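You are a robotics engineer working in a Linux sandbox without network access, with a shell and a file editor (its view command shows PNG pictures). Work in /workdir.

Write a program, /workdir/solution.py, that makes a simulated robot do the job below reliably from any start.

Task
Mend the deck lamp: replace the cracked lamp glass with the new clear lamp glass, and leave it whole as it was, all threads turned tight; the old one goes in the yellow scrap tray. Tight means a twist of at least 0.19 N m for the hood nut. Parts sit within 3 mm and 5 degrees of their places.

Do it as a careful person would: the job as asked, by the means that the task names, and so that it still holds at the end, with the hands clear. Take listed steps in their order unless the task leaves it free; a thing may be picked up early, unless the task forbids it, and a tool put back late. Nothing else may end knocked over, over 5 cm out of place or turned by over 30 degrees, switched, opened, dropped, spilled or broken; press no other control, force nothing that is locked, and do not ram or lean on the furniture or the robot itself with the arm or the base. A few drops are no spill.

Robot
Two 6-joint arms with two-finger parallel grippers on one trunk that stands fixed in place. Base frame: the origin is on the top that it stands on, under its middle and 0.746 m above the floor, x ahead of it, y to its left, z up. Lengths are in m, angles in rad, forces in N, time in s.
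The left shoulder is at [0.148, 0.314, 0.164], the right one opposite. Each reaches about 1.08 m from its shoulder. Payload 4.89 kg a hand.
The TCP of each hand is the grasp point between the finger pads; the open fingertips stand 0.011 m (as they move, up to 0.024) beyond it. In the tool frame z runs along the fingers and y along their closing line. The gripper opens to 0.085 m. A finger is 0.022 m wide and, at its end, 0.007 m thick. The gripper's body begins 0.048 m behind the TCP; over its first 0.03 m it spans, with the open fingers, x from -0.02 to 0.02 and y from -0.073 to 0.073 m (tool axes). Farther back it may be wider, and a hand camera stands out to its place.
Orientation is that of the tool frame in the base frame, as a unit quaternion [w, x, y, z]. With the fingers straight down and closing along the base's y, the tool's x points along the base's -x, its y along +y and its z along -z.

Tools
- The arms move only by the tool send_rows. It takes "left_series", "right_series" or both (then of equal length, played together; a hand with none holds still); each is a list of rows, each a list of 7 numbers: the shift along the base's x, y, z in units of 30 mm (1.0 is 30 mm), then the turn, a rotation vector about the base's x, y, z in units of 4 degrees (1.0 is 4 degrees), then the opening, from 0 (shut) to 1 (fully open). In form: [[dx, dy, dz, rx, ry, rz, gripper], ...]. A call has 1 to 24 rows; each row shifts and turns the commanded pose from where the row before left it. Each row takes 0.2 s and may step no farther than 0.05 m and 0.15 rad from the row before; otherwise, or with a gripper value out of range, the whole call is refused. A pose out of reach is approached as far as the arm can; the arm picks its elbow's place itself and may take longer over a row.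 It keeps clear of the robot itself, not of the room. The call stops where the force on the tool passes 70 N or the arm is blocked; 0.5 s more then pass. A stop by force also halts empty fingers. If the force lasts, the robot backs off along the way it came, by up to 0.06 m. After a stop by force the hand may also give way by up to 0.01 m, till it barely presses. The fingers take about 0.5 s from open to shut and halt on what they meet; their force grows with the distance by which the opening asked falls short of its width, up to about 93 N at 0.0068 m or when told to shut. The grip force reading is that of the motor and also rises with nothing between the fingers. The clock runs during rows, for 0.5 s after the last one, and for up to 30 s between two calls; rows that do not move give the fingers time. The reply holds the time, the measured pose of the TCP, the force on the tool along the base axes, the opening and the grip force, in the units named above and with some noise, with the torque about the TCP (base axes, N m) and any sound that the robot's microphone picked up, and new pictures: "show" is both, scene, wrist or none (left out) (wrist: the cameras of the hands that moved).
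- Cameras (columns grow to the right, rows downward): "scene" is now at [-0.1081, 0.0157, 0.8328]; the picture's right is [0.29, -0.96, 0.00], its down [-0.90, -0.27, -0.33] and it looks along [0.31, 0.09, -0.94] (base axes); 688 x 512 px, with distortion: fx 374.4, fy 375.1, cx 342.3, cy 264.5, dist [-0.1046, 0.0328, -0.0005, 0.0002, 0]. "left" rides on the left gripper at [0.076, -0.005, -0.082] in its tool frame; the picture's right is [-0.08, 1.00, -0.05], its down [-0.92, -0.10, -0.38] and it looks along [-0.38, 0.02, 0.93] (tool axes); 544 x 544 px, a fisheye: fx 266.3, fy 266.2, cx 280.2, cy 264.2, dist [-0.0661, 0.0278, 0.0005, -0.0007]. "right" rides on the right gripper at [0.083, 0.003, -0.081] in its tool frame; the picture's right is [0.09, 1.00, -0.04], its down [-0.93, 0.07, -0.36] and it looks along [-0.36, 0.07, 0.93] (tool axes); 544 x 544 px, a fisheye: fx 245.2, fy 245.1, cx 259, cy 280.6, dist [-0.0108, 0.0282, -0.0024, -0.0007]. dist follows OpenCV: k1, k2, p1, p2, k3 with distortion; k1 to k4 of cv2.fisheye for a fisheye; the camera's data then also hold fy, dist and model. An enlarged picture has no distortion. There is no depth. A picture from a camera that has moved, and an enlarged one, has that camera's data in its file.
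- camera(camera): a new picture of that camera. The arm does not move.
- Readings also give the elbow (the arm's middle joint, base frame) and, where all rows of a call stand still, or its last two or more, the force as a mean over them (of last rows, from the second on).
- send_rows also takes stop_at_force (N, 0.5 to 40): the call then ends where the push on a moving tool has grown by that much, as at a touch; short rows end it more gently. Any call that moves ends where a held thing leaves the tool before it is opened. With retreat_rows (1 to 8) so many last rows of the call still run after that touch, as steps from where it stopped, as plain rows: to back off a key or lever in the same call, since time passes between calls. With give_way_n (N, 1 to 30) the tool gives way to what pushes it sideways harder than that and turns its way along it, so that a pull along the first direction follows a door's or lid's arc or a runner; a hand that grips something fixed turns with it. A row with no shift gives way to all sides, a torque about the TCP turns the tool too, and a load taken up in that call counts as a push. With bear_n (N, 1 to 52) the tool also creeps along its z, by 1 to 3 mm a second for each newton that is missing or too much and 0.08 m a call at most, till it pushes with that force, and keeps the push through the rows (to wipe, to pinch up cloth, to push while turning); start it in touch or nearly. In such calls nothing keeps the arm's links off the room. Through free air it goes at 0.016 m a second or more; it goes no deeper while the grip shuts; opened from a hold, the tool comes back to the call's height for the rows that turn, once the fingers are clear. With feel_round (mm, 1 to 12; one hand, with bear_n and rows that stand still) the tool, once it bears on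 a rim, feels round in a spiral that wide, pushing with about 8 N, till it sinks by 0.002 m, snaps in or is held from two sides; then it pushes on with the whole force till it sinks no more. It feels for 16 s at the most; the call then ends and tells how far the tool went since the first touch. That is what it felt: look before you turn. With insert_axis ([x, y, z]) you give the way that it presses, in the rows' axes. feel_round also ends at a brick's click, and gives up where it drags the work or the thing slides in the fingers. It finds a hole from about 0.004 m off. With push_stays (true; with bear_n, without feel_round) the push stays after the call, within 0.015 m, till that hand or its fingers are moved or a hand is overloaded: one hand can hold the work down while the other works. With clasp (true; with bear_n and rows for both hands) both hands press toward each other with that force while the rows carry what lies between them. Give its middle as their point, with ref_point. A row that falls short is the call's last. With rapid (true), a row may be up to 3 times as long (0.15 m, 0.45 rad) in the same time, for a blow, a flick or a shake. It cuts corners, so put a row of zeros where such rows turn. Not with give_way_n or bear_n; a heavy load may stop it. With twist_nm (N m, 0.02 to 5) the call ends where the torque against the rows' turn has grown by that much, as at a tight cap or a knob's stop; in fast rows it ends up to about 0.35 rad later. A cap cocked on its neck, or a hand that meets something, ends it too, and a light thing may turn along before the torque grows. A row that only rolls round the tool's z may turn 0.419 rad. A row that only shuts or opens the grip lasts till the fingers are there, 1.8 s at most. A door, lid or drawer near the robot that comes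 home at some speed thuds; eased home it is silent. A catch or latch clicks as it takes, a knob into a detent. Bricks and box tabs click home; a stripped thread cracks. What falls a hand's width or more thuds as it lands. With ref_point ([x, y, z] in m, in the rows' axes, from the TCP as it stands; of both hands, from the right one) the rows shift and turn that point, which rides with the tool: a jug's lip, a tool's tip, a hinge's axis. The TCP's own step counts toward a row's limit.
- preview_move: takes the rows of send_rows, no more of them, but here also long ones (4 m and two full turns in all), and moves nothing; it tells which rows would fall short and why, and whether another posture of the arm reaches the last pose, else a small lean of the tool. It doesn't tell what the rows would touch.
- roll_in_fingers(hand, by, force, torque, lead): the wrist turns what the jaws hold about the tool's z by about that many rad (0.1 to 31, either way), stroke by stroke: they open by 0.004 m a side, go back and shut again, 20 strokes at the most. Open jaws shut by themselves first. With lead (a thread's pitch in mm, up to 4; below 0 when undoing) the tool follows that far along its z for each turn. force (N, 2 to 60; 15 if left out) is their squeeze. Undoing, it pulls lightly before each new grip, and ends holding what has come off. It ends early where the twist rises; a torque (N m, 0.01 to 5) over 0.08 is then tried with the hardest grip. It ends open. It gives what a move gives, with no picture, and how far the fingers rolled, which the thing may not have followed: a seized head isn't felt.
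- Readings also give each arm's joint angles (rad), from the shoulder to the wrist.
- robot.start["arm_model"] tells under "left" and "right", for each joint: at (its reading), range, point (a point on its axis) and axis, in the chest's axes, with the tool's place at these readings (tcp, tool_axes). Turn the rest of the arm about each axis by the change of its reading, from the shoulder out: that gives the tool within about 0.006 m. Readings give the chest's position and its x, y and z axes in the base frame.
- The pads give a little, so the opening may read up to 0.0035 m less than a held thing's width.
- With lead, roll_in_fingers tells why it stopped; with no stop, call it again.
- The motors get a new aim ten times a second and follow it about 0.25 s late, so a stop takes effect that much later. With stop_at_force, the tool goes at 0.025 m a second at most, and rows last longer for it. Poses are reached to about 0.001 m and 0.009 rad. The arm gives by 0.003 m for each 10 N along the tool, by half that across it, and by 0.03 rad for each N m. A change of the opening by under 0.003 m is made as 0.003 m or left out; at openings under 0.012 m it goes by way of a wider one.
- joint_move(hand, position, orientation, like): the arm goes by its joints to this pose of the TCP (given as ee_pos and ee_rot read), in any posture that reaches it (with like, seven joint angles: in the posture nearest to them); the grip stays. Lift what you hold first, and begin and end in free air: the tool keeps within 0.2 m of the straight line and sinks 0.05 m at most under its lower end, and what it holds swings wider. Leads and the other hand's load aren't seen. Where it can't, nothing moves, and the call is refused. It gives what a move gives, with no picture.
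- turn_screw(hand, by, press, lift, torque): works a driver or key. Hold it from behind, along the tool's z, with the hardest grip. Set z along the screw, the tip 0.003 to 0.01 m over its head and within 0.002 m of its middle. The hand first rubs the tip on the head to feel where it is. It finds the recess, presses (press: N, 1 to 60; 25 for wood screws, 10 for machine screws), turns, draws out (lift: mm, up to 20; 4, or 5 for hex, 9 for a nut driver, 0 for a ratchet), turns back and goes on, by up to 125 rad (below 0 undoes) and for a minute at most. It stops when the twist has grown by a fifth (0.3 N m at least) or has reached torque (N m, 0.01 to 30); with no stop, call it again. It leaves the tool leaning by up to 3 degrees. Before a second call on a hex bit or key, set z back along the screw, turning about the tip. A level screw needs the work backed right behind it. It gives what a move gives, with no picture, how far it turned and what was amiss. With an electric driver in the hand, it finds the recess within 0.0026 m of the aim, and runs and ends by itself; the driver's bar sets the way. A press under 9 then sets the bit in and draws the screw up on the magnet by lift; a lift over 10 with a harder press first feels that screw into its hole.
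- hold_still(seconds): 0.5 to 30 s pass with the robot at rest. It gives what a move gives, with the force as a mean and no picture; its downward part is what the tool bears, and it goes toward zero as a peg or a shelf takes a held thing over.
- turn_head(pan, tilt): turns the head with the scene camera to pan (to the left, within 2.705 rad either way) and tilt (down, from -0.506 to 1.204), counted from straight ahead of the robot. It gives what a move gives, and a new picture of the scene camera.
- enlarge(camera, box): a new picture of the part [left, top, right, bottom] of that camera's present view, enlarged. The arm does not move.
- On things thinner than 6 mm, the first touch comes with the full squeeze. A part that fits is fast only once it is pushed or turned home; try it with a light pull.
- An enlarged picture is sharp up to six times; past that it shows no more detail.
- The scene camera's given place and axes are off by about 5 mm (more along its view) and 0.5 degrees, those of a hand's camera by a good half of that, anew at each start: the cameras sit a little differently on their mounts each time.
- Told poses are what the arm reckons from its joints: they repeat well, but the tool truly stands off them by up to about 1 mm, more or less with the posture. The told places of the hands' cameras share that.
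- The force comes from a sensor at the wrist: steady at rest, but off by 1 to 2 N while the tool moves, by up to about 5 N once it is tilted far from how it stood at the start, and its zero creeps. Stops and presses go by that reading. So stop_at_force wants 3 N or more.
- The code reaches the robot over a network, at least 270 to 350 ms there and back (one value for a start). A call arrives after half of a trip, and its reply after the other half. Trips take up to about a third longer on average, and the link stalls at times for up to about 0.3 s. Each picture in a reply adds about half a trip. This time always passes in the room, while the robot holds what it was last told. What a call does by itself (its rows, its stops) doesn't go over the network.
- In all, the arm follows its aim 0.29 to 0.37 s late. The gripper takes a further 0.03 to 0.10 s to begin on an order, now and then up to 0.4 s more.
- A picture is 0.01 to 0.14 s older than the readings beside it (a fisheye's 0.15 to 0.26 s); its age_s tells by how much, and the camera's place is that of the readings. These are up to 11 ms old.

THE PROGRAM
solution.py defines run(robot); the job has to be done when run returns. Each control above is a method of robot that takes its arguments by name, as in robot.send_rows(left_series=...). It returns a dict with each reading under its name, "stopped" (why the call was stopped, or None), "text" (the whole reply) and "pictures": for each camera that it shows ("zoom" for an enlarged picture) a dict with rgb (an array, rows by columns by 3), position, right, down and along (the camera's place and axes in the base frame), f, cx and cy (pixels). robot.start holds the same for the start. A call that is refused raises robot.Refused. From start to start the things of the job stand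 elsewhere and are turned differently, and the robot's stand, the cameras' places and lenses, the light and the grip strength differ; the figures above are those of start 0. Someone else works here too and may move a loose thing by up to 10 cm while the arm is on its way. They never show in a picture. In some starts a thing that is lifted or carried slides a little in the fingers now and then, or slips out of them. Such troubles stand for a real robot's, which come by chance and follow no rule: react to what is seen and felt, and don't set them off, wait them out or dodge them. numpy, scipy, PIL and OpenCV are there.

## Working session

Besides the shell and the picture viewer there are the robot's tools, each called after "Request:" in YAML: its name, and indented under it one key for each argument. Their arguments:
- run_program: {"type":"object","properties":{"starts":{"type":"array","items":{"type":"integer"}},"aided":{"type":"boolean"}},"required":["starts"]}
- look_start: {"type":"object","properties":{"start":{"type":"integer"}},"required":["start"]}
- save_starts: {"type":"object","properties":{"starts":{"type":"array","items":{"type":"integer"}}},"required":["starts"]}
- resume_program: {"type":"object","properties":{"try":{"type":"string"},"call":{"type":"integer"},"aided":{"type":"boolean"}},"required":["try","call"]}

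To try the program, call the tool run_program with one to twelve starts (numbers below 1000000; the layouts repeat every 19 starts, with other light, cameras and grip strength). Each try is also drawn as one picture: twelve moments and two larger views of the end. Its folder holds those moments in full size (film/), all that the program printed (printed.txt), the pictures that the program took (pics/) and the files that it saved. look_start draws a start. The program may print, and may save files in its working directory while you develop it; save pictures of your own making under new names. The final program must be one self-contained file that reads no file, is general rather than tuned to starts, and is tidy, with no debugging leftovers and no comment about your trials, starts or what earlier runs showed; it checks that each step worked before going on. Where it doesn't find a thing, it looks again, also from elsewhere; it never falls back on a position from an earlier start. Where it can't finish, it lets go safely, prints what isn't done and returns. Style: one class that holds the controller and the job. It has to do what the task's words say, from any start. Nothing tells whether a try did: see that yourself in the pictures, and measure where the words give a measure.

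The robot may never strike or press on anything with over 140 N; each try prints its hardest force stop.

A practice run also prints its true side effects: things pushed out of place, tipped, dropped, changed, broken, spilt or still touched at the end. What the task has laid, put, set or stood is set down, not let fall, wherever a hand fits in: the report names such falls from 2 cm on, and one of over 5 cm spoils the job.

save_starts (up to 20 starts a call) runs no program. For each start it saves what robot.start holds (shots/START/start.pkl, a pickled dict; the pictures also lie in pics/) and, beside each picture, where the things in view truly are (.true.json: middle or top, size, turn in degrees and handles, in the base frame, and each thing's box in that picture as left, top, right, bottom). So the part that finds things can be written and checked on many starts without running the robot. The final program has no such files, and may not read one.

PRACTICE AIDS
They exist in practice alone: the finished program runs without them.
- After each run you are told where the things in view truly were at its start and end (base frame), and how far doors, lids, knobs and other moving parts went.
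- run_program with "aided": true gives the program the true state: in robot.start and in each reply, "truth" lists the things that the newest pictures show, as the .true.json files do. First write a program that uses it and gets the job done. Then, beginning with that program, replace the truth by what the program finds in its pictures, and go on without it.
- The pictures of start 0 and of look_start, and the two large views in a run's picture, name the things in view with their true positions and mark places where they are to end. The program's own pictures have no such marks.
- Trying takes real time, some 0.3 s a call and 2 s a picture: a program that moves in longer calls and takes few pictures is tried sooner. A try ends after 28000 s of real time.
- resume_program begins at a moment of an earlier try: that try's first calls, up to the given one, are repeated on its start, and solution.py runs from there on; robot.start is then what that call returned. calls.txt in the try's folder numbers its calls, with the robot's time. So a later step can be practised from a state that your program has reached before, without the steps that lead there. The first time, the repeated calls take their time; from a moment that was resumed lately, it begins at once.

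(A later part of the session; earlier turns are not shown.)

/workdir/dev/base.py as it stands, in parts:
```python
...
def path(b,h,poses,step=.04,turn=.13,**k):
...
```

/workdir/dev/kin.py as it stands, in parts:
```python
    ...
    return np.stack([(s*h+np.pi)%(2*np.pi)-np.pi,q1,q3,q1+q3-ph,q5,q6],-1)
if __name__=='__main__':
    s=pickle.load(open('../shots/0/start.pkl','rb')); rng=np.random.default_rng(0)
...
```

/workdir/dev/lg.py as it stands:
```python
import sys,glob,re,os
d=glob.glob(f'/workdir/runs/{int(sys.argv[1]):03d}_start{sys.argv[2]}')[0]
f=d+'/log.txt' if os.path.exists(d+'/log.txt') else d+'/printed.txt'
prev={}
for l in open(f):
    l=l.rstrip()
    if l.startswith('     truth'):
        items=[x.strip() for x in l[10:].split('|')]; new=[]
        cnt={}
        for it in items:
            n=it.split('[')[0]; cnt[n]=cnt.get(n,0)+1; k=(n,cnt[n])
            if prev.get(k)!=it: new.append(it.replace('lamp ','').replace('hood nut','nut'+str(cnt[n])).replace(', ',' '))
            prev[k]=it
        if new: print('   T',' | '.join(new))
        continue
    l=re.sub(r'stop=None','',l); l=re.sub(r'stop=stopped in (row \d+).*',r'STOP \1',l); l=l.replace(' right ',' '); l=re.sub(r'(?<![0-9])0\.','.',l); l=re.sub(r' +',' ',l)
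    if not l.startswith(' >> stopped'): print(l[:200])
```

```bash
cd /workdir/dev && python3 lg.py 19 1 | grep -v "stroke .003" | cut -c1-170 | head -150
```

```text
[2.3] raised left p=[.3151 .2967 .5915] yaw=-.0 F=[-.3 .2 .4] T=[-.04, -.04, -.01] w=.085 g=.0 
[6.1] raised p=[ .3601 -.2866 .5422] yaw=-.0 F=[.1 .1 .1] T=[-.02, -.01, .0] w=.085 g=.2 
   T clear glass [0.157 0.331 0.039] y-136.0 t0 | hood [0.164 0.126 0.151] y-96.0 t0 | nut1 [0.171 0.185 0.14] y-96.0 t0 | nut2 [0.157 0.067 0.14] y-96.0 t0 | cracked gla
names ['clear lamp glass', 'lamp hood', 'hood nut', 'cracked lamp glass', 'yellow scrap tray', 'leaflet']
[11.5] parked left p=[-.2062 .3226 .5912] yaw=-131.9 F=[ .2 -.1 .7] T=[.01, .02, .01] w=.085 g=.1 
names ['clear lamp glass', 'lamp hood', 'hood nut', 'cracked lamp glass', 'yellow scrap tray', 'leaflet']
hold [167.9743 62.0037 180.5466] .023156942180599
[22.3] prehold left p=[.0969 .1403 .0741] yaw=-12.7 F=[.2 2.5 .8] T=[-.23, .03, -.34] w=.0 g=36.6 
[24.1] zero left p=[.0964 .1407 .074 ] yaw=-12.9 F=[.01 2.73 .61] T=[-.23, .02, -.37] w=.0 g=36.5 
[26.6] touch left p=[.0965 .141 .0621] yaw=-12.9 F=[.1 2.9 1.4] T=[-.26, .08, -.41] w=.0 g=36.8 STOP row 8
 planned [.0971 .1402 .062 ]
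[28.4] press left p=[.0965 .141 .0621] yaw=-12.9 F=[.23 2.84 1.13] T=[-.23, .1, -.38] w=.0 g=36.2 
[31.4] press left p=[.0968 .1408 .0619] yaw=-12.5 F=[-5.63 4.95 15.83] T=[-.26, -.08, -.42] w=.0 g=38.0 
[34.4] press left p=[.097 .1407 .0618] yaw=-12.6 F=[-6.53 5.83 20.3 ] T=[-.27, -.1, -.27] w=.0 g=38.2 
[37.4] press left p=[.097 .1407 .0618] yaw=-12.4 F=[-7.63 6.52 24.17] T=[-.24, -.13, -.27] w=.0 g=38.4 
[43.1] hover p=[.1566 .0669 .1877] yaw=83.8 F=[ .3 .2 -.2] T=[-.01, .02, .02] w=.0382 g=.1 
   T hood [0.165 0.126 0.151] y-96.0 t0 | nut2 [0.158 0.067 0.14] y-96.0 t0 | cracked glass [0.165 0.126 0.086] y-96.0 t0 | deck [0.165 0.126 0.072] y-96.0 t0
[56.0] stroke .02 p=[.1591 .0661 .1599] yaw=131.7 F=[ 5.2 -2.3 2.5] T=[-.08, .11, .0] w=.0265 g=47.1 
   T nut2 [0.159 0.067 0.141] y0.0 t0
   T nut1 [0.172 0.185 0.14] y-96.0 t0 | nut2 [0.159 0.067 0.141] y97.0 t0
   T hood [0.166 0.125 0.151] y-97.0 t0 | nut1 [0.173 0.184 0.14] y-97.0 t0 | nut2 [0.159 0.066 0.143] y-47.0 t0 | cracked glass [0.166 0.125 0.086] y-97.0 t0 | deck [0.1
   T nut1 [0.174 0.183 0.14] y-97.0 t0 | nut2 [0.158 0.065 0.144] y160.0 t0 | cracked glass [0.166 0.124 0.086] y-97.0 t0 | deck [0.166 0.124 0.072] y-97.0 t0
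   T hood [0.167 0.125 0.151] y-98.0 t0 | nut1 [0.175 0.183 0.14] y-98.0 t0 | nut2 [0.159 0.065 0.146] y18.0 t0 | cracked glass [0.167 0.124 0.086] y-98.0 t0 | deck [0.16
   T nut2 [0.159 0.066 0.147] y-146.0 t0 | cracked glass [0.167 0.125 0.086] y-98.0 t0 | deck [0.167 0.125 0.072] y-98.0 t0
   T hood [0.168 0.125 0.151] y-98.0 t0 | nut1 [0.176 0.183 0.14] y-98.0 t0 | nut2 [0.159 0.066 0.147] y47.0 t0 | cracked glass [0.167 0.124 0.086] y-98.0 t0 | deck [0.16
[188.7] close p=[.1582 .0664 .1654] yaw=83.7 F=[ 1.27 -.33 .37] T=[-.03, .0, .01] w=.0261 g=22.7 
   T hood [0.167 0.124 0.151] y-98.0 t0 | nut1 [0.176 0.182 0.14] y-98.0 t0 | nut2 [0.158 0.065 0.147] y51.0 t0 | deck [0.167 0.123 0.072] y-99.0 t0
[192.0] lift p=[.1581 .0664 .1858] yaw=83.7 F=[ . .2 -1. ] T=[-.03, .01, -.01] w=.0261 g=23.2 
   T hood [0.168 0.124 0.151] y-99.0 t0 | nut2 [0.158 0.065 0.167] y51.0 t0 | cracked glass [0.168 0.124 0.086] y-98.0 t0
spot [ .26 .015 -.0016]
[196.1] spot p=[.2598 .0154 .0438] yaw=83.8 F=[ .2 -.1 -.7] T=[.02, .03, .02] w=.0261 g=22.9 
   T hood [0.168 0.124 0.151] y-98.0 t0 | nut1 [0.177 0.182 0.14] y-98.0 t0 | nut2 [0.259 0.014 0.025] y51.0 t0 | deck [0.168 0.123 0.072] y-98.0 t0
[199.6] touch p=[.2593 .0152 .0236] yaw=83.8 F=[. .4 .7] T=[-.06, -.01, .03] w=.0261 g=23.2 STOP row 9
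   T nut2 [0.259 0.014 0.005] y51.0 t0
[208.3] hover p=[.1715 .185 .1883] yaw=84.0 F=[.3 .2 .1] T=[-.02, .05, .01] w=.0394 g=.1 
[221.0] stroke .02 p=[.177 .1819 .16 ] yaw=131.6 F=[.8 .5 .3] T=[-.03, .05, .0] w=.0265 g=48.0 
   T nut1 [0.177 0.182 0.141] y-3.0 t0
   T nut1 [0.177 0.182 0.141] y93.0 t0
   T hood [0.168 0.125 0.151] y-97.0 t0 | nut1 [0.176 0.183 0.142] y-51.0 t0 | cracked glass [0.168 0.125 0.086] y-97.0 t0 | deck [0.168 0.124 0.072] y-97.0 t0
   T hood [0.169 0.125 0.151] y-97.0 t0 | nut1 [0.177 0.183 0.144] y164.0 t0 | deck [0.169 0.124 0.072] y-98.0 t0
   T nut1 [0.176 0.182 0.146] y20.0 t0 | cracked glass [0.169 0.123 0.086] y-98.0 t0 | deck [0.169 0.123 0.072] y-97.0 t0
   T nut1 [0.176 0.182 0.147] y-126.0 t0 | cracked glass [0.169 0.123 0.086] y-97.0 t0
   T nut1 [0.176 0.182 0.147] y66.0 t0
[341.1] close p=[.1764 .1817 .1654] yaw=83.9 F=[-.19 .09 .08] T=[.03, -.02, .02] w=.0254 g=18.5 
[344.4] lift p=[.1766 .1817 .1857] yaw=83.9 F=[-.1 -.1 -.4] T=[.01, -.01, -.01] w=.0254 g=18.8 
   T nut1 [0.176 0.182 0.167] y66.0 t0
spot [ .305 .195 -.0016]
[348.6] spot p=[.3049 .1952 .0434] yaw=83.9 F=[ .2 .1 -.5] T=[-.03, .03, .01] w=.0254 g=18.4 
   T nut1 [0.305 0.196 0.025] y66.0 t0
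[352.1] touch p=[.3052 .1956 .0234] yaw=84.0 F=[.2 . .8] T=[.01, .05, .02] w=.0254 g=18.0 STOP row 9
   T nut1 [0.305 0.196 0.005] y66.0 t0
best 174.0 .0169721424888312
[378.8] still p=[.1695 .1246 .1829] yaw=174.2 F=[ .15 -.29 -.03] T=[.04, .03, .02] w=.0558 g=.0 
[380.2] close p=[.1694 .1245 .1827] yaw=174.2 F=[-.1 -.54 .66] T=[.03, .01, .02] w=.0367 g=18.1 
[381.8] still p=[.1694 .1245 .1825] yaw=174.2 F=[-.05 -.2 .34] T=[.01, -.02, .0] w=.0367 g=17.5 
[386.4] lift hood p=[.1695 .1244 .2077] yaw=174.2 F=[-.2 .1 -1.7] T=[-.02, -.03, -.01] w=.0367 g=17.3 
[388.0] still p=[.1696 .1245 .2078] yaw=174.2 F=[-.24 .09 -1.73] T=[-.03, -.04, -.02] w=.0367 g=17.8 
   T hood [0.169 0.125 0.176] y-97.0 t0
   T hood [0.169 0.124 0.201] y-97.0 t0
spot [ .365 -.225 -.0016]
[398.8] hood spot p=[ .3649 -.2252 .0858] yaw=174.2 F=[ .2 .1 -1.1] T=[-.03, .04, -.03] w=.0367 g=17.5 
[401.8] touch p=[ .3651 -.225 .0605] yaw=174.2 F=[.4 .3 .7] T=[.03, .02, .0] w=.0367 g=17.3 STOP row 11
   T hood [0.365 -0.225 0.028] y-97.0 t0 | cracked glass [0.169 0.124 0.086] y-97.0 t0
[420.6] down p=[.1693 .124 .1196] yaw=83.8 F=[-.3 -.1 .1] T=[.04, -.03, .03] w=.0772 g=.1 
[422.1] still p=[.1693 .1239 .1195] yaw=83.8 F=[-.23 -.04 .11] T=[.02, -.03, .02] w=.0772 g=.1 
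[423.5] close p=[.1692 .1238 .1194] yaw=83.8 F=[-.18 -.07 .82] T=[.02, .01, .02] w=.0562 g=18.4 
[425.1] still p=[.1692 .1238 .1192] yaw=83.8 F=[-.03 .14 .17] T=[.0, .01, .01] w=.0562 g=17.7 
   T cracked glass [0.169 0.123 0.086] y-97.0 t0
[428.4] lift glass p=[.1697 .1237 .1398] yaw=83.8 F=[-.3 -.1 -1.7] T=[.01, -.04, .0] w=.0562 g=17.7 
[430.0] still p=[.1697 .1237 .1397] yaw=83.8 F=[-.22 -.06 -1.74] T=[.03, -.03, .0] w=.0562 g=17.9 
   T cracked glass [0.169 0.123 0.106] y-97.0 t0
[435.1] lift glass p=[.169 .1241 .2088] yaw=83.8 F=[ .1 .1 -1.9] T=[-.01, -.01, -.01] w=.0562 g=17.4 
   T cracked glass [0.169 0.124 0.175] y-97.0 t0
best 90.0 .03
[446.9] touch p=[ .1685 -.1346 .0765] yaw=89.8 F=[-.1 .2 -1.6] T=[-.03, -.02, .01] w=.0562 g=17.9 STOP row 20
   T cracked glass [0.169 -0.135 0.043] y-91.0 t0
[474.1] parked left p=[-.2065 .3229 .5924] yaw=-131.7 F=[.5 . .2] T=[.0, .08, -.01] w=.0 g=36.9 
best 180.0 .016266689864824883
[488.6] down p=[.1571 .331 .0715] yaw=179.8 F=[-.3 -.1 .5] T=[.02, -.03, .03] w=.0768 g=.0 
[490.0] close p=[.157 .3309 .0719] yaw=179.8 F=[-.23 -.18 1.21] T=[-.04, -.02, .03] w=.0573 g=23.0 
[491.6] still p=[.157 .3309 .0719] yaw=179.8 F=[ .02 -.01 .42] T=[.01, -.03, .01] w=.0573 g=23.6 
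[495.4] still p=[.1569 .3312 .1015] yaw=179.8 F=[-.16 -.02 -2. ] T=[.0, .0, -.02] w=.0573 g=23.4 
   T clear glass [0.157 0.331 0.068] y-136.0 t0
   T clear glass [0.169 0.123 0.179] y128.0 t1
MARK glass
[505.9] near p=[.1685 .1236 .1389] yaw=84.2 F=[ .2 -.2 -1.4] T=[.04, .04, .01] w=.0573 g=23.5 
   T clear glass [0.168 0.123 0.105] y128.0 t1
[509.9] touch p=[.1684 .124 .1195] yaw=84.2 F=[ . .1 -1.7] T=[.0, .01, .02] w=.0573 g=23.3 STOP row 10
[511.5] still p=[.1684 .124 .1194] yaw=84.2 F=[ .01 .13 -1.24] T=[.04, .02, .02] w=.0573 g=23.4 
   T clear glass [0.169 0.124 0.086] y128.0 t1
   T clear glass [0.168 0.124 0.086] y129.0 t0
hold [170.424 57.0333 181.4815] .03451158618633761
[532.6] prehold left p=[.097 .137 .0752] yaw=-12.5 F=[. 2.6 .8] T=[-.26, .03, -.35] w=.0 g=36.2 
[534.4] zero left p=[.0968 .137 .0753] yaw=-12.6 F=[.07 2.72 .87] T=[-.26, .05, -.37] w=.0 g=36.9 
[537.1] touch left p=[.0968 .1369 .0625] yaw=-12.7 F=[-.4 3. 1.2] T=[-.28, .01, -.36] w=.0 g=36.5 STOP row 9
 planned [.0972 .1373 .0632]
[538.9] press left p=[.0968 .137 .0625] yaw=-12.5 F=[-.24 2.54 1.07] T=[-.25, .0, -.32] w=.0 g=37.0 
[541.8] press left p=[.0975 .1367 .0624] yaw=-12.2 F=[-3.85 2.97 15.6 ] T=[-.3, -.13, -.33] w=.0 g=36.5 
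[544.8] press left p=[.0975 .1367 .0623] yaw=-11.9 F=[-7.97 2.7 22.62] T=[-.32, -.15, -.31] w=.0 g=37.8 
   T clear glass [0.169 0.123 0.086] y129.0 t0 | deck [0.17 0.123 0.072] y-97.0 t0
[553.0] close p=[ .3645 -.2261 .0606] yaw=174.0 F=[-.31 .12 .54] T=[-.02, -.01, .01] w=.0367 g=18.1 
   T hood [0.365 -0.225 0.059] y-97.0 t0
   T hood [0.169 0.124 0.179] y-98.0 t0
MARK hood
[567.5] touch p=[.1697 .1246 .2006] yaw=173.6 F=[-.3 -.4 -1.4] T=[-.01, -.03, .01] w=.0367 g=18.5 STOP row 6
[569.1] still p=[.1696 .1246 .2007] yaw=173.6 F=[-.26 -.34 -1.23] T=[-.02, -.04, .02] w=.0367 g=18.4 
   T hood [0.17 0.124 0.169] y-98.0 t0
   T hood [0.17 0.124 0.151] y-98.0 t0
[586.5] close p=[.2596 .0143 .0251] yaw=84.2 F=[-.3 -.13 .44] T=[-.01, -.04, -.01] w=.0261 g=23.7 
   T nut2 [0.259 0.014 0.035] y51.0 t0
   T nut2 [0.158 0.066 0.158] y51.0 t0
MARK nut [.158 .067 .1598]
[598.7] touch p=[.1581 .0671 .1738] yaw=83.8 F=[-.2 -.3 .4] T=[.03, -.01, .02] w=.0261 g=23.2 STOP row 7
[600.2] still p=[.1582 .0672 .1738] yaw=83.8 F=[-.28 -.33 .51] T=[.05, -.03, .03] w=.0261 g=23.1 
   T clear glass [0.17 0.124 0.086] y129.0 t0 | nut2 [0.158 0.066 0.154] y51.0 t0
   T nut2 [0.148 0.07 0.145] y84.0 t91
```

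```bash
cd /workdir/dev && python3 lg.py 19 3; cat ../runs/019_start3/calls.txt | cut -c1-250
```

```text
[3.1] raised left p=[.3298 .3323 .5923] yaw=-.0 F=[ .2 . -.1] T=[-.02, .03, -.01] w=.0851 g=.0 
[7.9] raised p=[ .3596 -.2858 .5423] yaw=.0 F=[-.1 .3 -.4] T=[-.05, -.01, .0] w=.0851 g=.2 
   T clear glass [0.142 0.208 0.04] y-124.0 t0 | hood [0.137 0.054 0.154] y-91.0 t0 | nut1 [0.138 0.115 0.143] y-91.0 t0 | nut2 [0.137 -0.006 0.143] y-91.0 t0 | cracked glass [0.137 0.054 0.088] y-91.0 t0
names ['clear lamp glass', 'lamp hood', 'hood nut', 'cracked lamp glass', 'yellow scrap tray', 'leaflet']
[13.8] parked left p=[-.2064 .3234 .5919] yaw=-132.0 F=[ . -.7 . ] T=[.12, -.01, .01] w=.0851 g=.1 
names ['clear lamp glass', 'lamp hood', 'hood nut', 'cracked lamp glass', 'yellow scrap tray', 'leaflet']
hold [146.2702 64.2939 178.8963] .02347075656807085
1 3.1 s send_rows
2 7.9 s send_rows
3 8.3 s camera
4 13.8 s send_rows
5 14.2 s camera
6 16.4 s send_rows
7 22.8 s send_rows
8 26.1 s send_rows
9 27.4 s send_rows
10 28.7 s send_rows
```

```bash
cd /workdir/dev && python3 lg.py 19 1 | grep "stroke .003" | cut -c1-140 | head -27; python3 lg.py 19 17 | grep -v "stroke .003" | cut -c1-170 | tail -32; ls ../runs/019_start1/pics | grep png | tr '\n' ' '; ls ../runs/019_start3/film
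```

```text
[60.8] stroke .003 p=[.1591 .0659 .1597] yaw=131.6 F=[ 4.2 -1.1 .4] T=[-.02, -.11, -.03] w=.0261 g=17.9 
[66.5] stroke .003 p=[.1586 .0667 .1601] yaw=131.6 F=[ 3.6 1.7 -.1] T=[-.01, .0, -.01] w=.025 g=18.3 
[71.8] stroke .003 p=[.1588 .0655 .1604] yaw=131.6 F=[ 3.6 -2.1 .9] T=[-.16, -.13, .02] w=.025 g=46.3 
[76.3] stroke .003 p=[.1589 .0656 .1603] yaw=131.4 F=[ 4.2 -1.4 -.2] T=[-.09, .06, -.03] w=.0257 g=17.4 
[80.8] stroke .003 p=[.1589 .0656 .1608] yaw=131.2 F=[ 4. -1.9 -.3] T=[-.02, .0, -.03] w=.0261 g=17.0 
[85.0] stroke .003 p=[.1587 .0659 .1612] yaw=131.1 F=[ 4.1 -1.8 -.3] T=[.0, -.02, -.03] w=.0265 g=17.8 
[89.4] stroke .003 p=[.1588 .0657 .1612] yaw=131.0 F=[ 4.3 -1.7 .2] T=[-.04, .0, -.02] w=.0265 g=17.5 
[94.7] stroke .003 p=[.1585 .066 .1616] yaw=131.1 F=[ 1.2 -2.9 .6] T=[-.05, .0, -.02] w=.0265 g=18.3 
[98.5] stroke .003 p=[.158 .066 .1612] yaw=131.7 F=[ .8 -.3 . ] T=[-.01, -.02, .0] w=.0257 g=17.7 
[102.4] stroke .003 p=[.1586 .0659 .1619] yaw=131.1 F=[ .9 -3.2 .1] T=[-.07, -.04, -.02] w=.025 g=3.1 
[107.1] stroke .003 p=[.1587 .0657 .1623] yaw=131.6 F=[ 1.3 -3.4 1.2] T=[-.04, .08, -.01] w=.025 g=45.1 
[112.2] stroke .003 p=[.1584 .0656 .163 ] yaw=131.6 F=[ 2.9 -1.9 -.1] T=[.01, .06, -.03] w=.025 g=17.8 
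[116.4] stroke .003 p=[.1587 .0652 .1626] yaw=131.2 F=[ 2.4 -2.5 1.2] T=[-.11, -.02, -.01] w=.0257 g=17.6 
[121.7] stroke .003 p=[.1589 .0654 .1631] yaw=131.3 F=[ 1.6 -3.5 .4] T=[.0, -.02, .01] w=.0261 g=17.9 
[126.0] stroke .003 p=[.1591 .0653 .163 ] yaw=131.1 F=[ 3.7 -5.7 2.2] T=[-.17, -.07, -.01] w=.0265 g=17.2 
[130.4] stroke .003 p=[.1587 .0656 .1636] yaw=131.0 F=[ 3.2 -6.3 3.8] T=[-.12, -.18, .0] w=.0265 g=17.8 
[135.4] stroke .003 p=[.1585 .0657 .1633] yaw=131.1 F=[ 4.2 -5. .9] T=[-.1, -.07, .0] w=.0265 g=18.2 
[139.8] stroke .003 p=[.1585 .0656 .1639] yaw=131.2 F=[ 4.5 -4.5 -.2] T=[-.17, -.15, .0] w=.0257 g=17.5 
[144.5] stroke .003 p=[.1588 .0657 .1644] yaw=131.1 F=[ .6 -3.7 1.6] T=[-.1, -.04, -.01] w=.025 g=3.1 
[150.2] stroke .003 p=[.1592 .0658 .1648] yaw=131.4 F=[ 4.2 -4.4 .3] T=[-.09, -.01, .01] w=.025 g=45.8 
[155.4] stroke .003 p=[.1591 .066 .1648] yaw=131.5 F=[ 3.2 -1.9 -.3] T=[-.01, -.18, -.01] w=.025 g=17.6 
[160.1] stroke .003 p=[.159 .0661 .1648] yaw=131.2 F=[ 3.4 -1.8 -.3] T=[.05, -.14, -.02] w=.025 g=17.2 
[164.1] stroke .003 p=[.1589 .0656 .1648] yaw=131.1 F=[ 5.3 -4.5 .5] T=[-.04, -.03, .03] w=.0257 g=17.3 
[168.5] stroke .003 p=[.1593 .0655 .1659] yaw=131.2 F=[ 5.4 -4.5 .2] T=[-.11, -.1, .02] w=.0261 g=17.7 
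[173.0] stroke .003 p=[.1591 .0657 .1658] yaw=131.3 F=[ 3.8 -2.3 . ] T=[-.06, -.07, .01] w=.0265 g=18.2 
[178.1] stroke .003 p=[.1588 .0656 .1651] yaw=131.3 F=[ 5. -5. .1] T=[-.11, -.12, .0] w=.0265 g=17.6 
[182.5] stroke .003 p=[.1584 .0658 .1653] yaw=131.0 F=[ 3.7 -2.3 .2] T=[-.02, -.04, .0] w=.0265 g=18.1 
[461.1] near p=[.1591 .1252 .1398] yaw=85.9 F=[ . .6 -.4] T=[-.1, .0, .01] w=.0592 g=34.7 
   T clear glass [0.159 0.125 0.105] y-98.0 t1
[464.4] touch p=[.1587 .1248 .1291] yaw=85.9 F=[-.4 .5 -1.4] T=[-.1, -.04, .01] w=.0592 g=35.6 STOP row 6
[465.9] still p=[.1587 .1248 .1288] yaw=85.9 F=[-.42 .33 -1.49] T=[-.07, -.04, .01] w=.0592 g=35.1 
   T clear glass [0.159 0.125 0.094] y-98.0 t0
   T clear glass [0.158 0.123 0.086] y-98.0 t0
hold [166.1405 59.1971 169.6444] .03573092892818909
[486.5] prehold left p=[.0877 .1385 .0712] yaw=6.0 F=[-1.9 .6 -.8] T=[-.08, -.28, -.01] w=.0 g=54.3 
[488.2] zero left p=[.0875 .1384 .0714] yaw=5.9 F=[-1.89 .63 -.78] T=[-.07, -.26, .0] w=.0 g=53.7 
[490.5] touch left p=[.0875 .1379 .0612] yaw=5.8 F=[-2.2 .8 .5] T=[-.07, -.26, .01] w=.0 g=54.4 STOP row 7
 planned [.0874 .1379 .0595]
[492.1] press left p=[.0875 .1379 .0612] yaw=5.9 F=[-2.21 .78 .05] T=[-.08, -.26, -.03] w=.0 g=54.9 
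[494.9] press left p=[.0874 .138 .0609] yaw=6.3 F=[-7.18 2.15 13.78] T=[-.08, -.34, -.01] w=.0 g=54.3 
[497.7] press left p=[.0874 .1379 .0608] yaw=6.1 F=[-12.69 5.32 19.43] T=[.0, -.31, .02] w=.0 g=54.7 
[500.4] press left p=[.0874 .1379 .0607] yaw=6.4 F=[-13.21 5.75 22.64] T=[-.01, -.35, .03] w=.0 g=54.7 
   T clear glass [0.158 0.123 0.085] y-98.0 t0
[507.9] close p=[ .3495 -.2104 .0605] yaw=175.6 F=[-.29 .02 .52] T=[-.07, -.08, .01] w=.0384 g=20.6 
   T hood [0.349 -0.211 0.052] y-90.0 t0 | deck [0.159 0.124 0.071] y-93.0 t0
   T hood [0.159 0.125 0.177] y-89.0 t1
MARK hood
[522.0] touch p=[.1591 .1247 .2121] yaw=175.9 F=[-.2 . -1. ] T=[-.04, .0, .02] w=.0384 g=20.8 STOP row 3
[523.5] still p=[.1591 .1248 .212 ] yaw=175.9 F=[-.38 -.1 -1.16] T=[-.01, -.06, .01] w=.0384 g=20.7 
   T hood [0.159 0.125 0.174] y-89.0 t1
   T hood [0.159 0.125 0.174] y-89.0 t0
[540.1] close p=[ .215 -.0142 .0194] yaw=86.2 F=[-.23 .32 .4 ] T=[-.06, .0, .01] w=.0275 g=45.0 
   T nut2 [0.215 -0.014 0.031] y78.0 t0
   T nut2 [0.152 0.059 0.163] y78.0 t0
MARK nut [.152 .059 .162]
[550.6] touch p=[.1521 .0589 .1815] yaw=86.0 F=[-.2 -.4 .7] T=[.02, -.04, .02] w=.0275 g=45.7 STOP row 3
[552.1] still p=[.1521 .0587 .1816] yaw=86.0 F=[-.26 .04 -.36] T=[-.05, -.04, .02] w=.0275 g=45.2 
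   T nut2 [0.152 0.059 0.163] y78.0 t1
   T nut2 [0.152 0.059 0.163] y78.0 t0
000_left.png 000_right.png 000_scene.png 004_scene.png 007_scene.png 026_right.png 027_zoom.png 036_right.png 039_right.png 040_zoom.png 051_right.png 052_zoom.png 062_right.png 063_zoom.png 073_right.png 074_zoom.png 084_right.png 085_zoom.png 091_right.png 092_zoom.png 094_right.png 095_zoom.png 097_right.png 099_zoom.png 101_right.png 102_zoom.png 107_right.png 108_zoom.png 111_right.png 112_zoom.png 120_right.png 123_right.png 124_zoom.png 133_right.png 134_zoom.png 142_right.png 143_zoom.png 152_right.png 153_zoom.png 161_right.png 162_zoom.png 168_right.png 169_zoom.png 171_right.png 172_zoom.png 174_right.png 175_zoom.png 178_right.png 179_zoom.png 183_right.png 184_zoom.png 186_right.png 187_zoom.png 189_right.png 190_zoom.png 191_right.png 195_right.png 196_zoom.png 197_zoom.png 198_zoom.png 206_right.png 207_zoom.png 208_zoom.png 209_zoom.png 212_right.png 213_zoom.png 214_zoom.png 216_zoom.png 217_scene.png 218_zoom.png 219_left.png 221_scene.png 222_zoom.png 223_left.png 228_right.png 229_zoom.png 232_right.png 233_zoom.png 234_zoom.png 236_zoom.png 237_scene.png 238_zoom.png 239_left.png 241_right.png 242_zoom.png 247_right.png 248_zoom.png 251_scene.png 252_zoom.png 253_left.png 255_right.png 256_zoom.png 257_scene.png 258_zoom.png 259_left.png 264_right.png 265_zoom.png 267_right.png 268_zoom.png 270_right.png 271_zoom.png 275_scene.png 276_zoom.png 277_left.png 281_scene.png 282_zoom.png 283_left.png 284_scene.png 287_right.png 288_zoom.png 290_right.png 291_zoom.png 295_right.png 296_zoom.png 299_right.png 300_zoom.png 303_right.png 304_zoom.png 306_right.png 307_zoom.png 308_zoom.png 311_right.png 312_zoom.png 315_right.png 316_zoom.png 330_right.png 337_right.png 338_zoom.png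 344_right.png 345_zoom.png 346_zoom.png 347_zoom.png 350_right.png 351_zoom.png 352_zoom.png 353_zoom.png 354_scene.png 355_zoom.png 356_left.png 359_right.png 360_zoom.png 361_zoom.png 362_zoom.png 365_right.png 366_zoom.png 370_right.png 371_zoom.png 376_right.png 377_zoom.png 380_right.png 381_zoom.png 384_right.png 385_zoom.png 00_0s.png
01_8s.png
02_8s.png
03_8s.png
04_14s.png
05_14s.png
06_14s.png
07_14s.png
08_23s.png
09_29s.png
10_29s.png
11_29s.png
```

View /workdir/runs/019_start3/film.png

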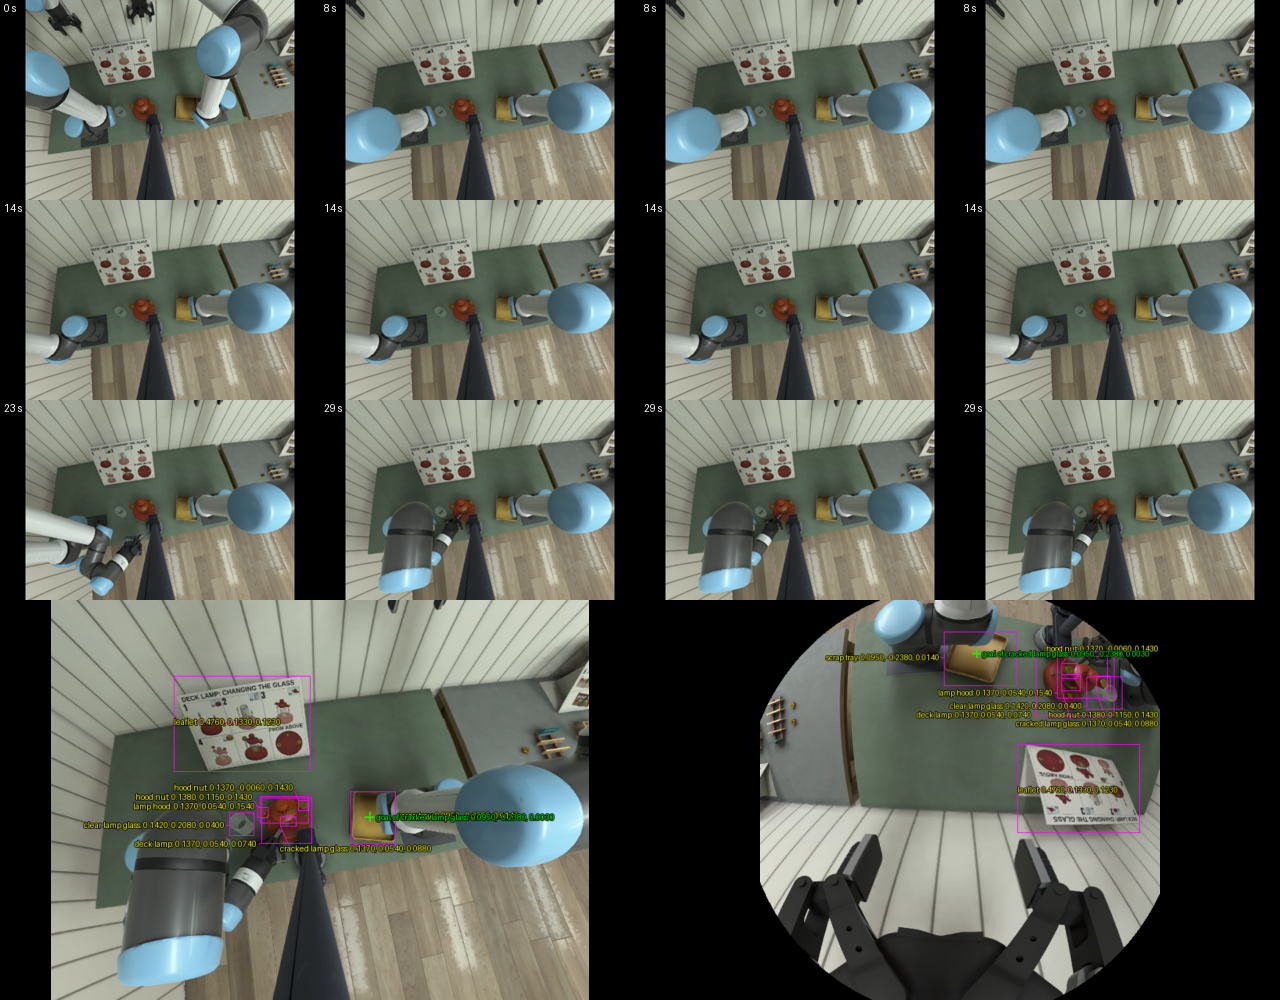

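```bash
cd /workdir/dev && cat > mont.py <<'E'
import sys,cv2,glob,numpy as np,os
def mont(files,out='/workdir/v/a.png',cols=3,size=None):
    ims=[cv2.imread(f) if isinstance(f,str) else f for f in files]
    if size: ims=[cv2.resize(i,None,fx=size/max(i.shape[:2]),fy=size/max(i.shape[:2]),interpolation=cv2.INTER_AREA) for i in ims]
    H=max(i.shape[0] for i in ims); W=max(i.shape[1] for i in ims)
    rows=(len(ims)+cols-1)//cols; M=np.zeros((rows*H,cols*W,3),np.uint8)
    for k,(i,f) in enumerate(zip(ims,files)):
        i=i.copy()
        if isinstance(f,str): cv2.putText(i,os.path.basename(f)[:-4],(5,18),0,.6,(255,255,0),2)
        M[k//cols*H:k//cols*H+i.shape[0],k%cols*W:k%cols*W+i.shape[1]]=i
    cv2.imwrite(out,M)
if __name__=='__main__':
    a=sys.argv[1].split('_')
    run=glob.glob(f'/workdir/runs/{int(a[0]):03d}_start'+(a[1] if len(a)>1 else '*'))[0]
    ids=[int(x) for x in sys.argv[2].split(',')]
    files=sum([sorted(glob.glob(f'{run}/pics/{i:03d}_*.png')) for i in ids],[])
    mont(files,'/workdir/v/a.png',int(sys.argv[3]) if len(sys.argv)>3 else 3,int(sys.argv[4]) if len(sys.argv)>4 else 450)
E
python3 mont.py 19_1 102,112,187,190,195,196,197,206,207,208,212,214,219,223,228,229 4 450
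```

```text
(no output)
```

View /workdir/v/a.png

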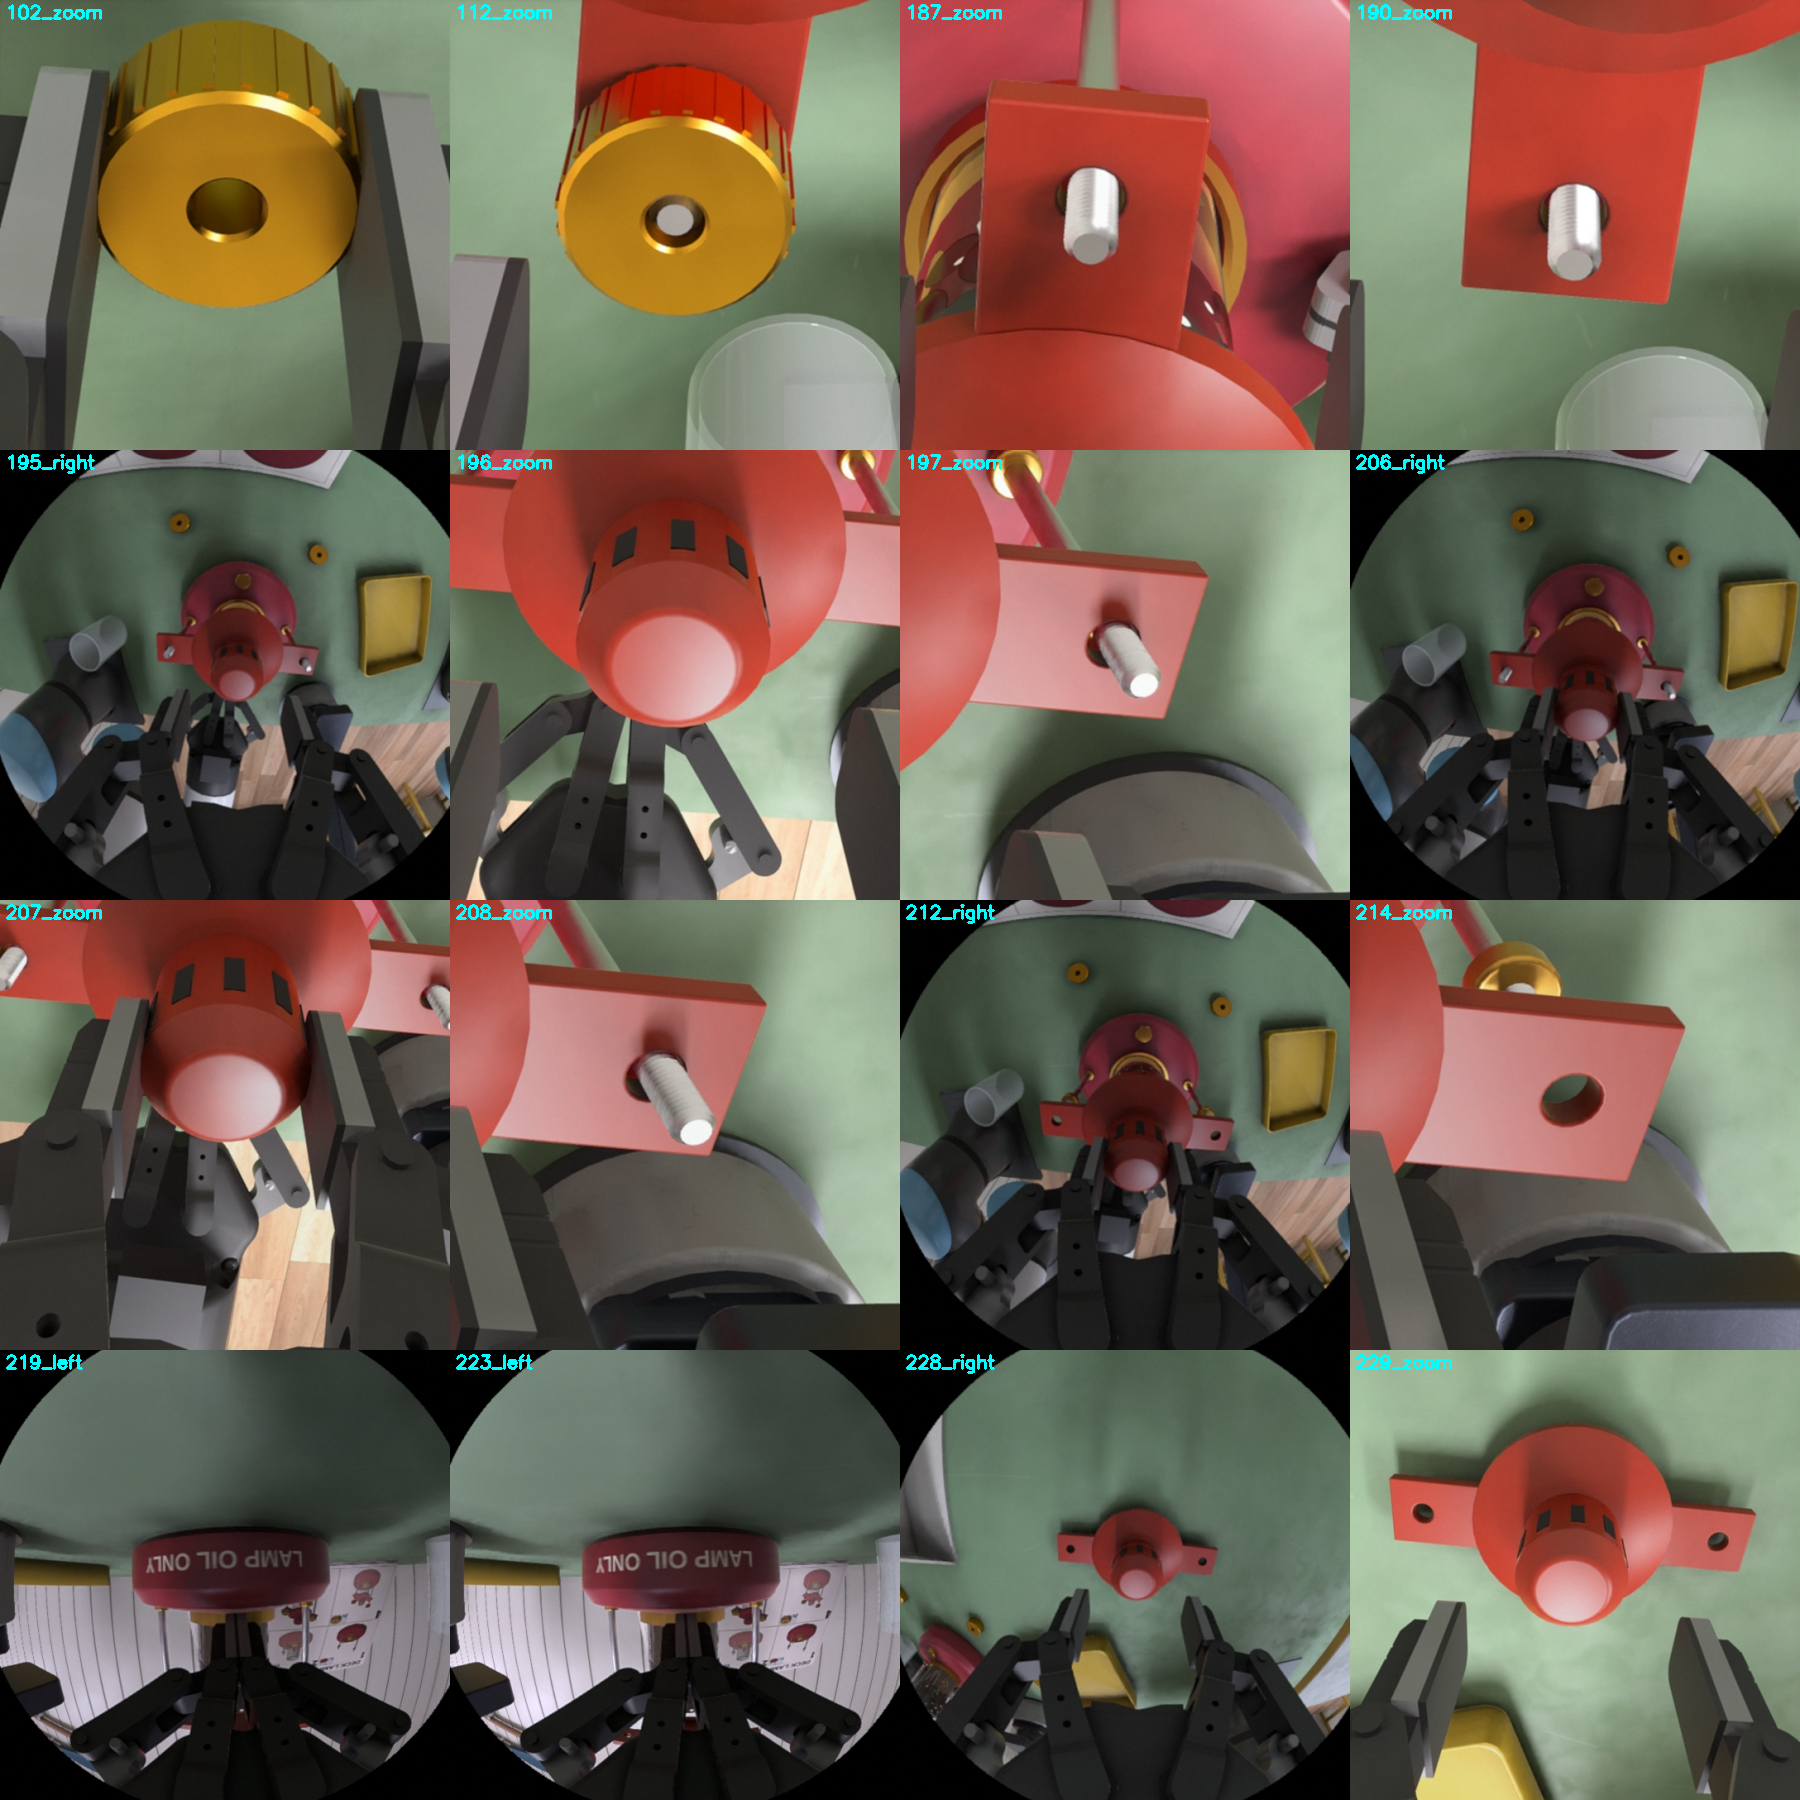

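```bash
cd /workdir/dev && python3 mont.py 19_1 232,233,234,236,242,248,256,265,268,271,288,291,300,307,308,316 4 450; cp ../v/a.png ../v/b.png; python3 mont.py 19_1 282,283,346,347,352,353,361,366,371,377,381,385 4 450
```

```text
(no output)
```

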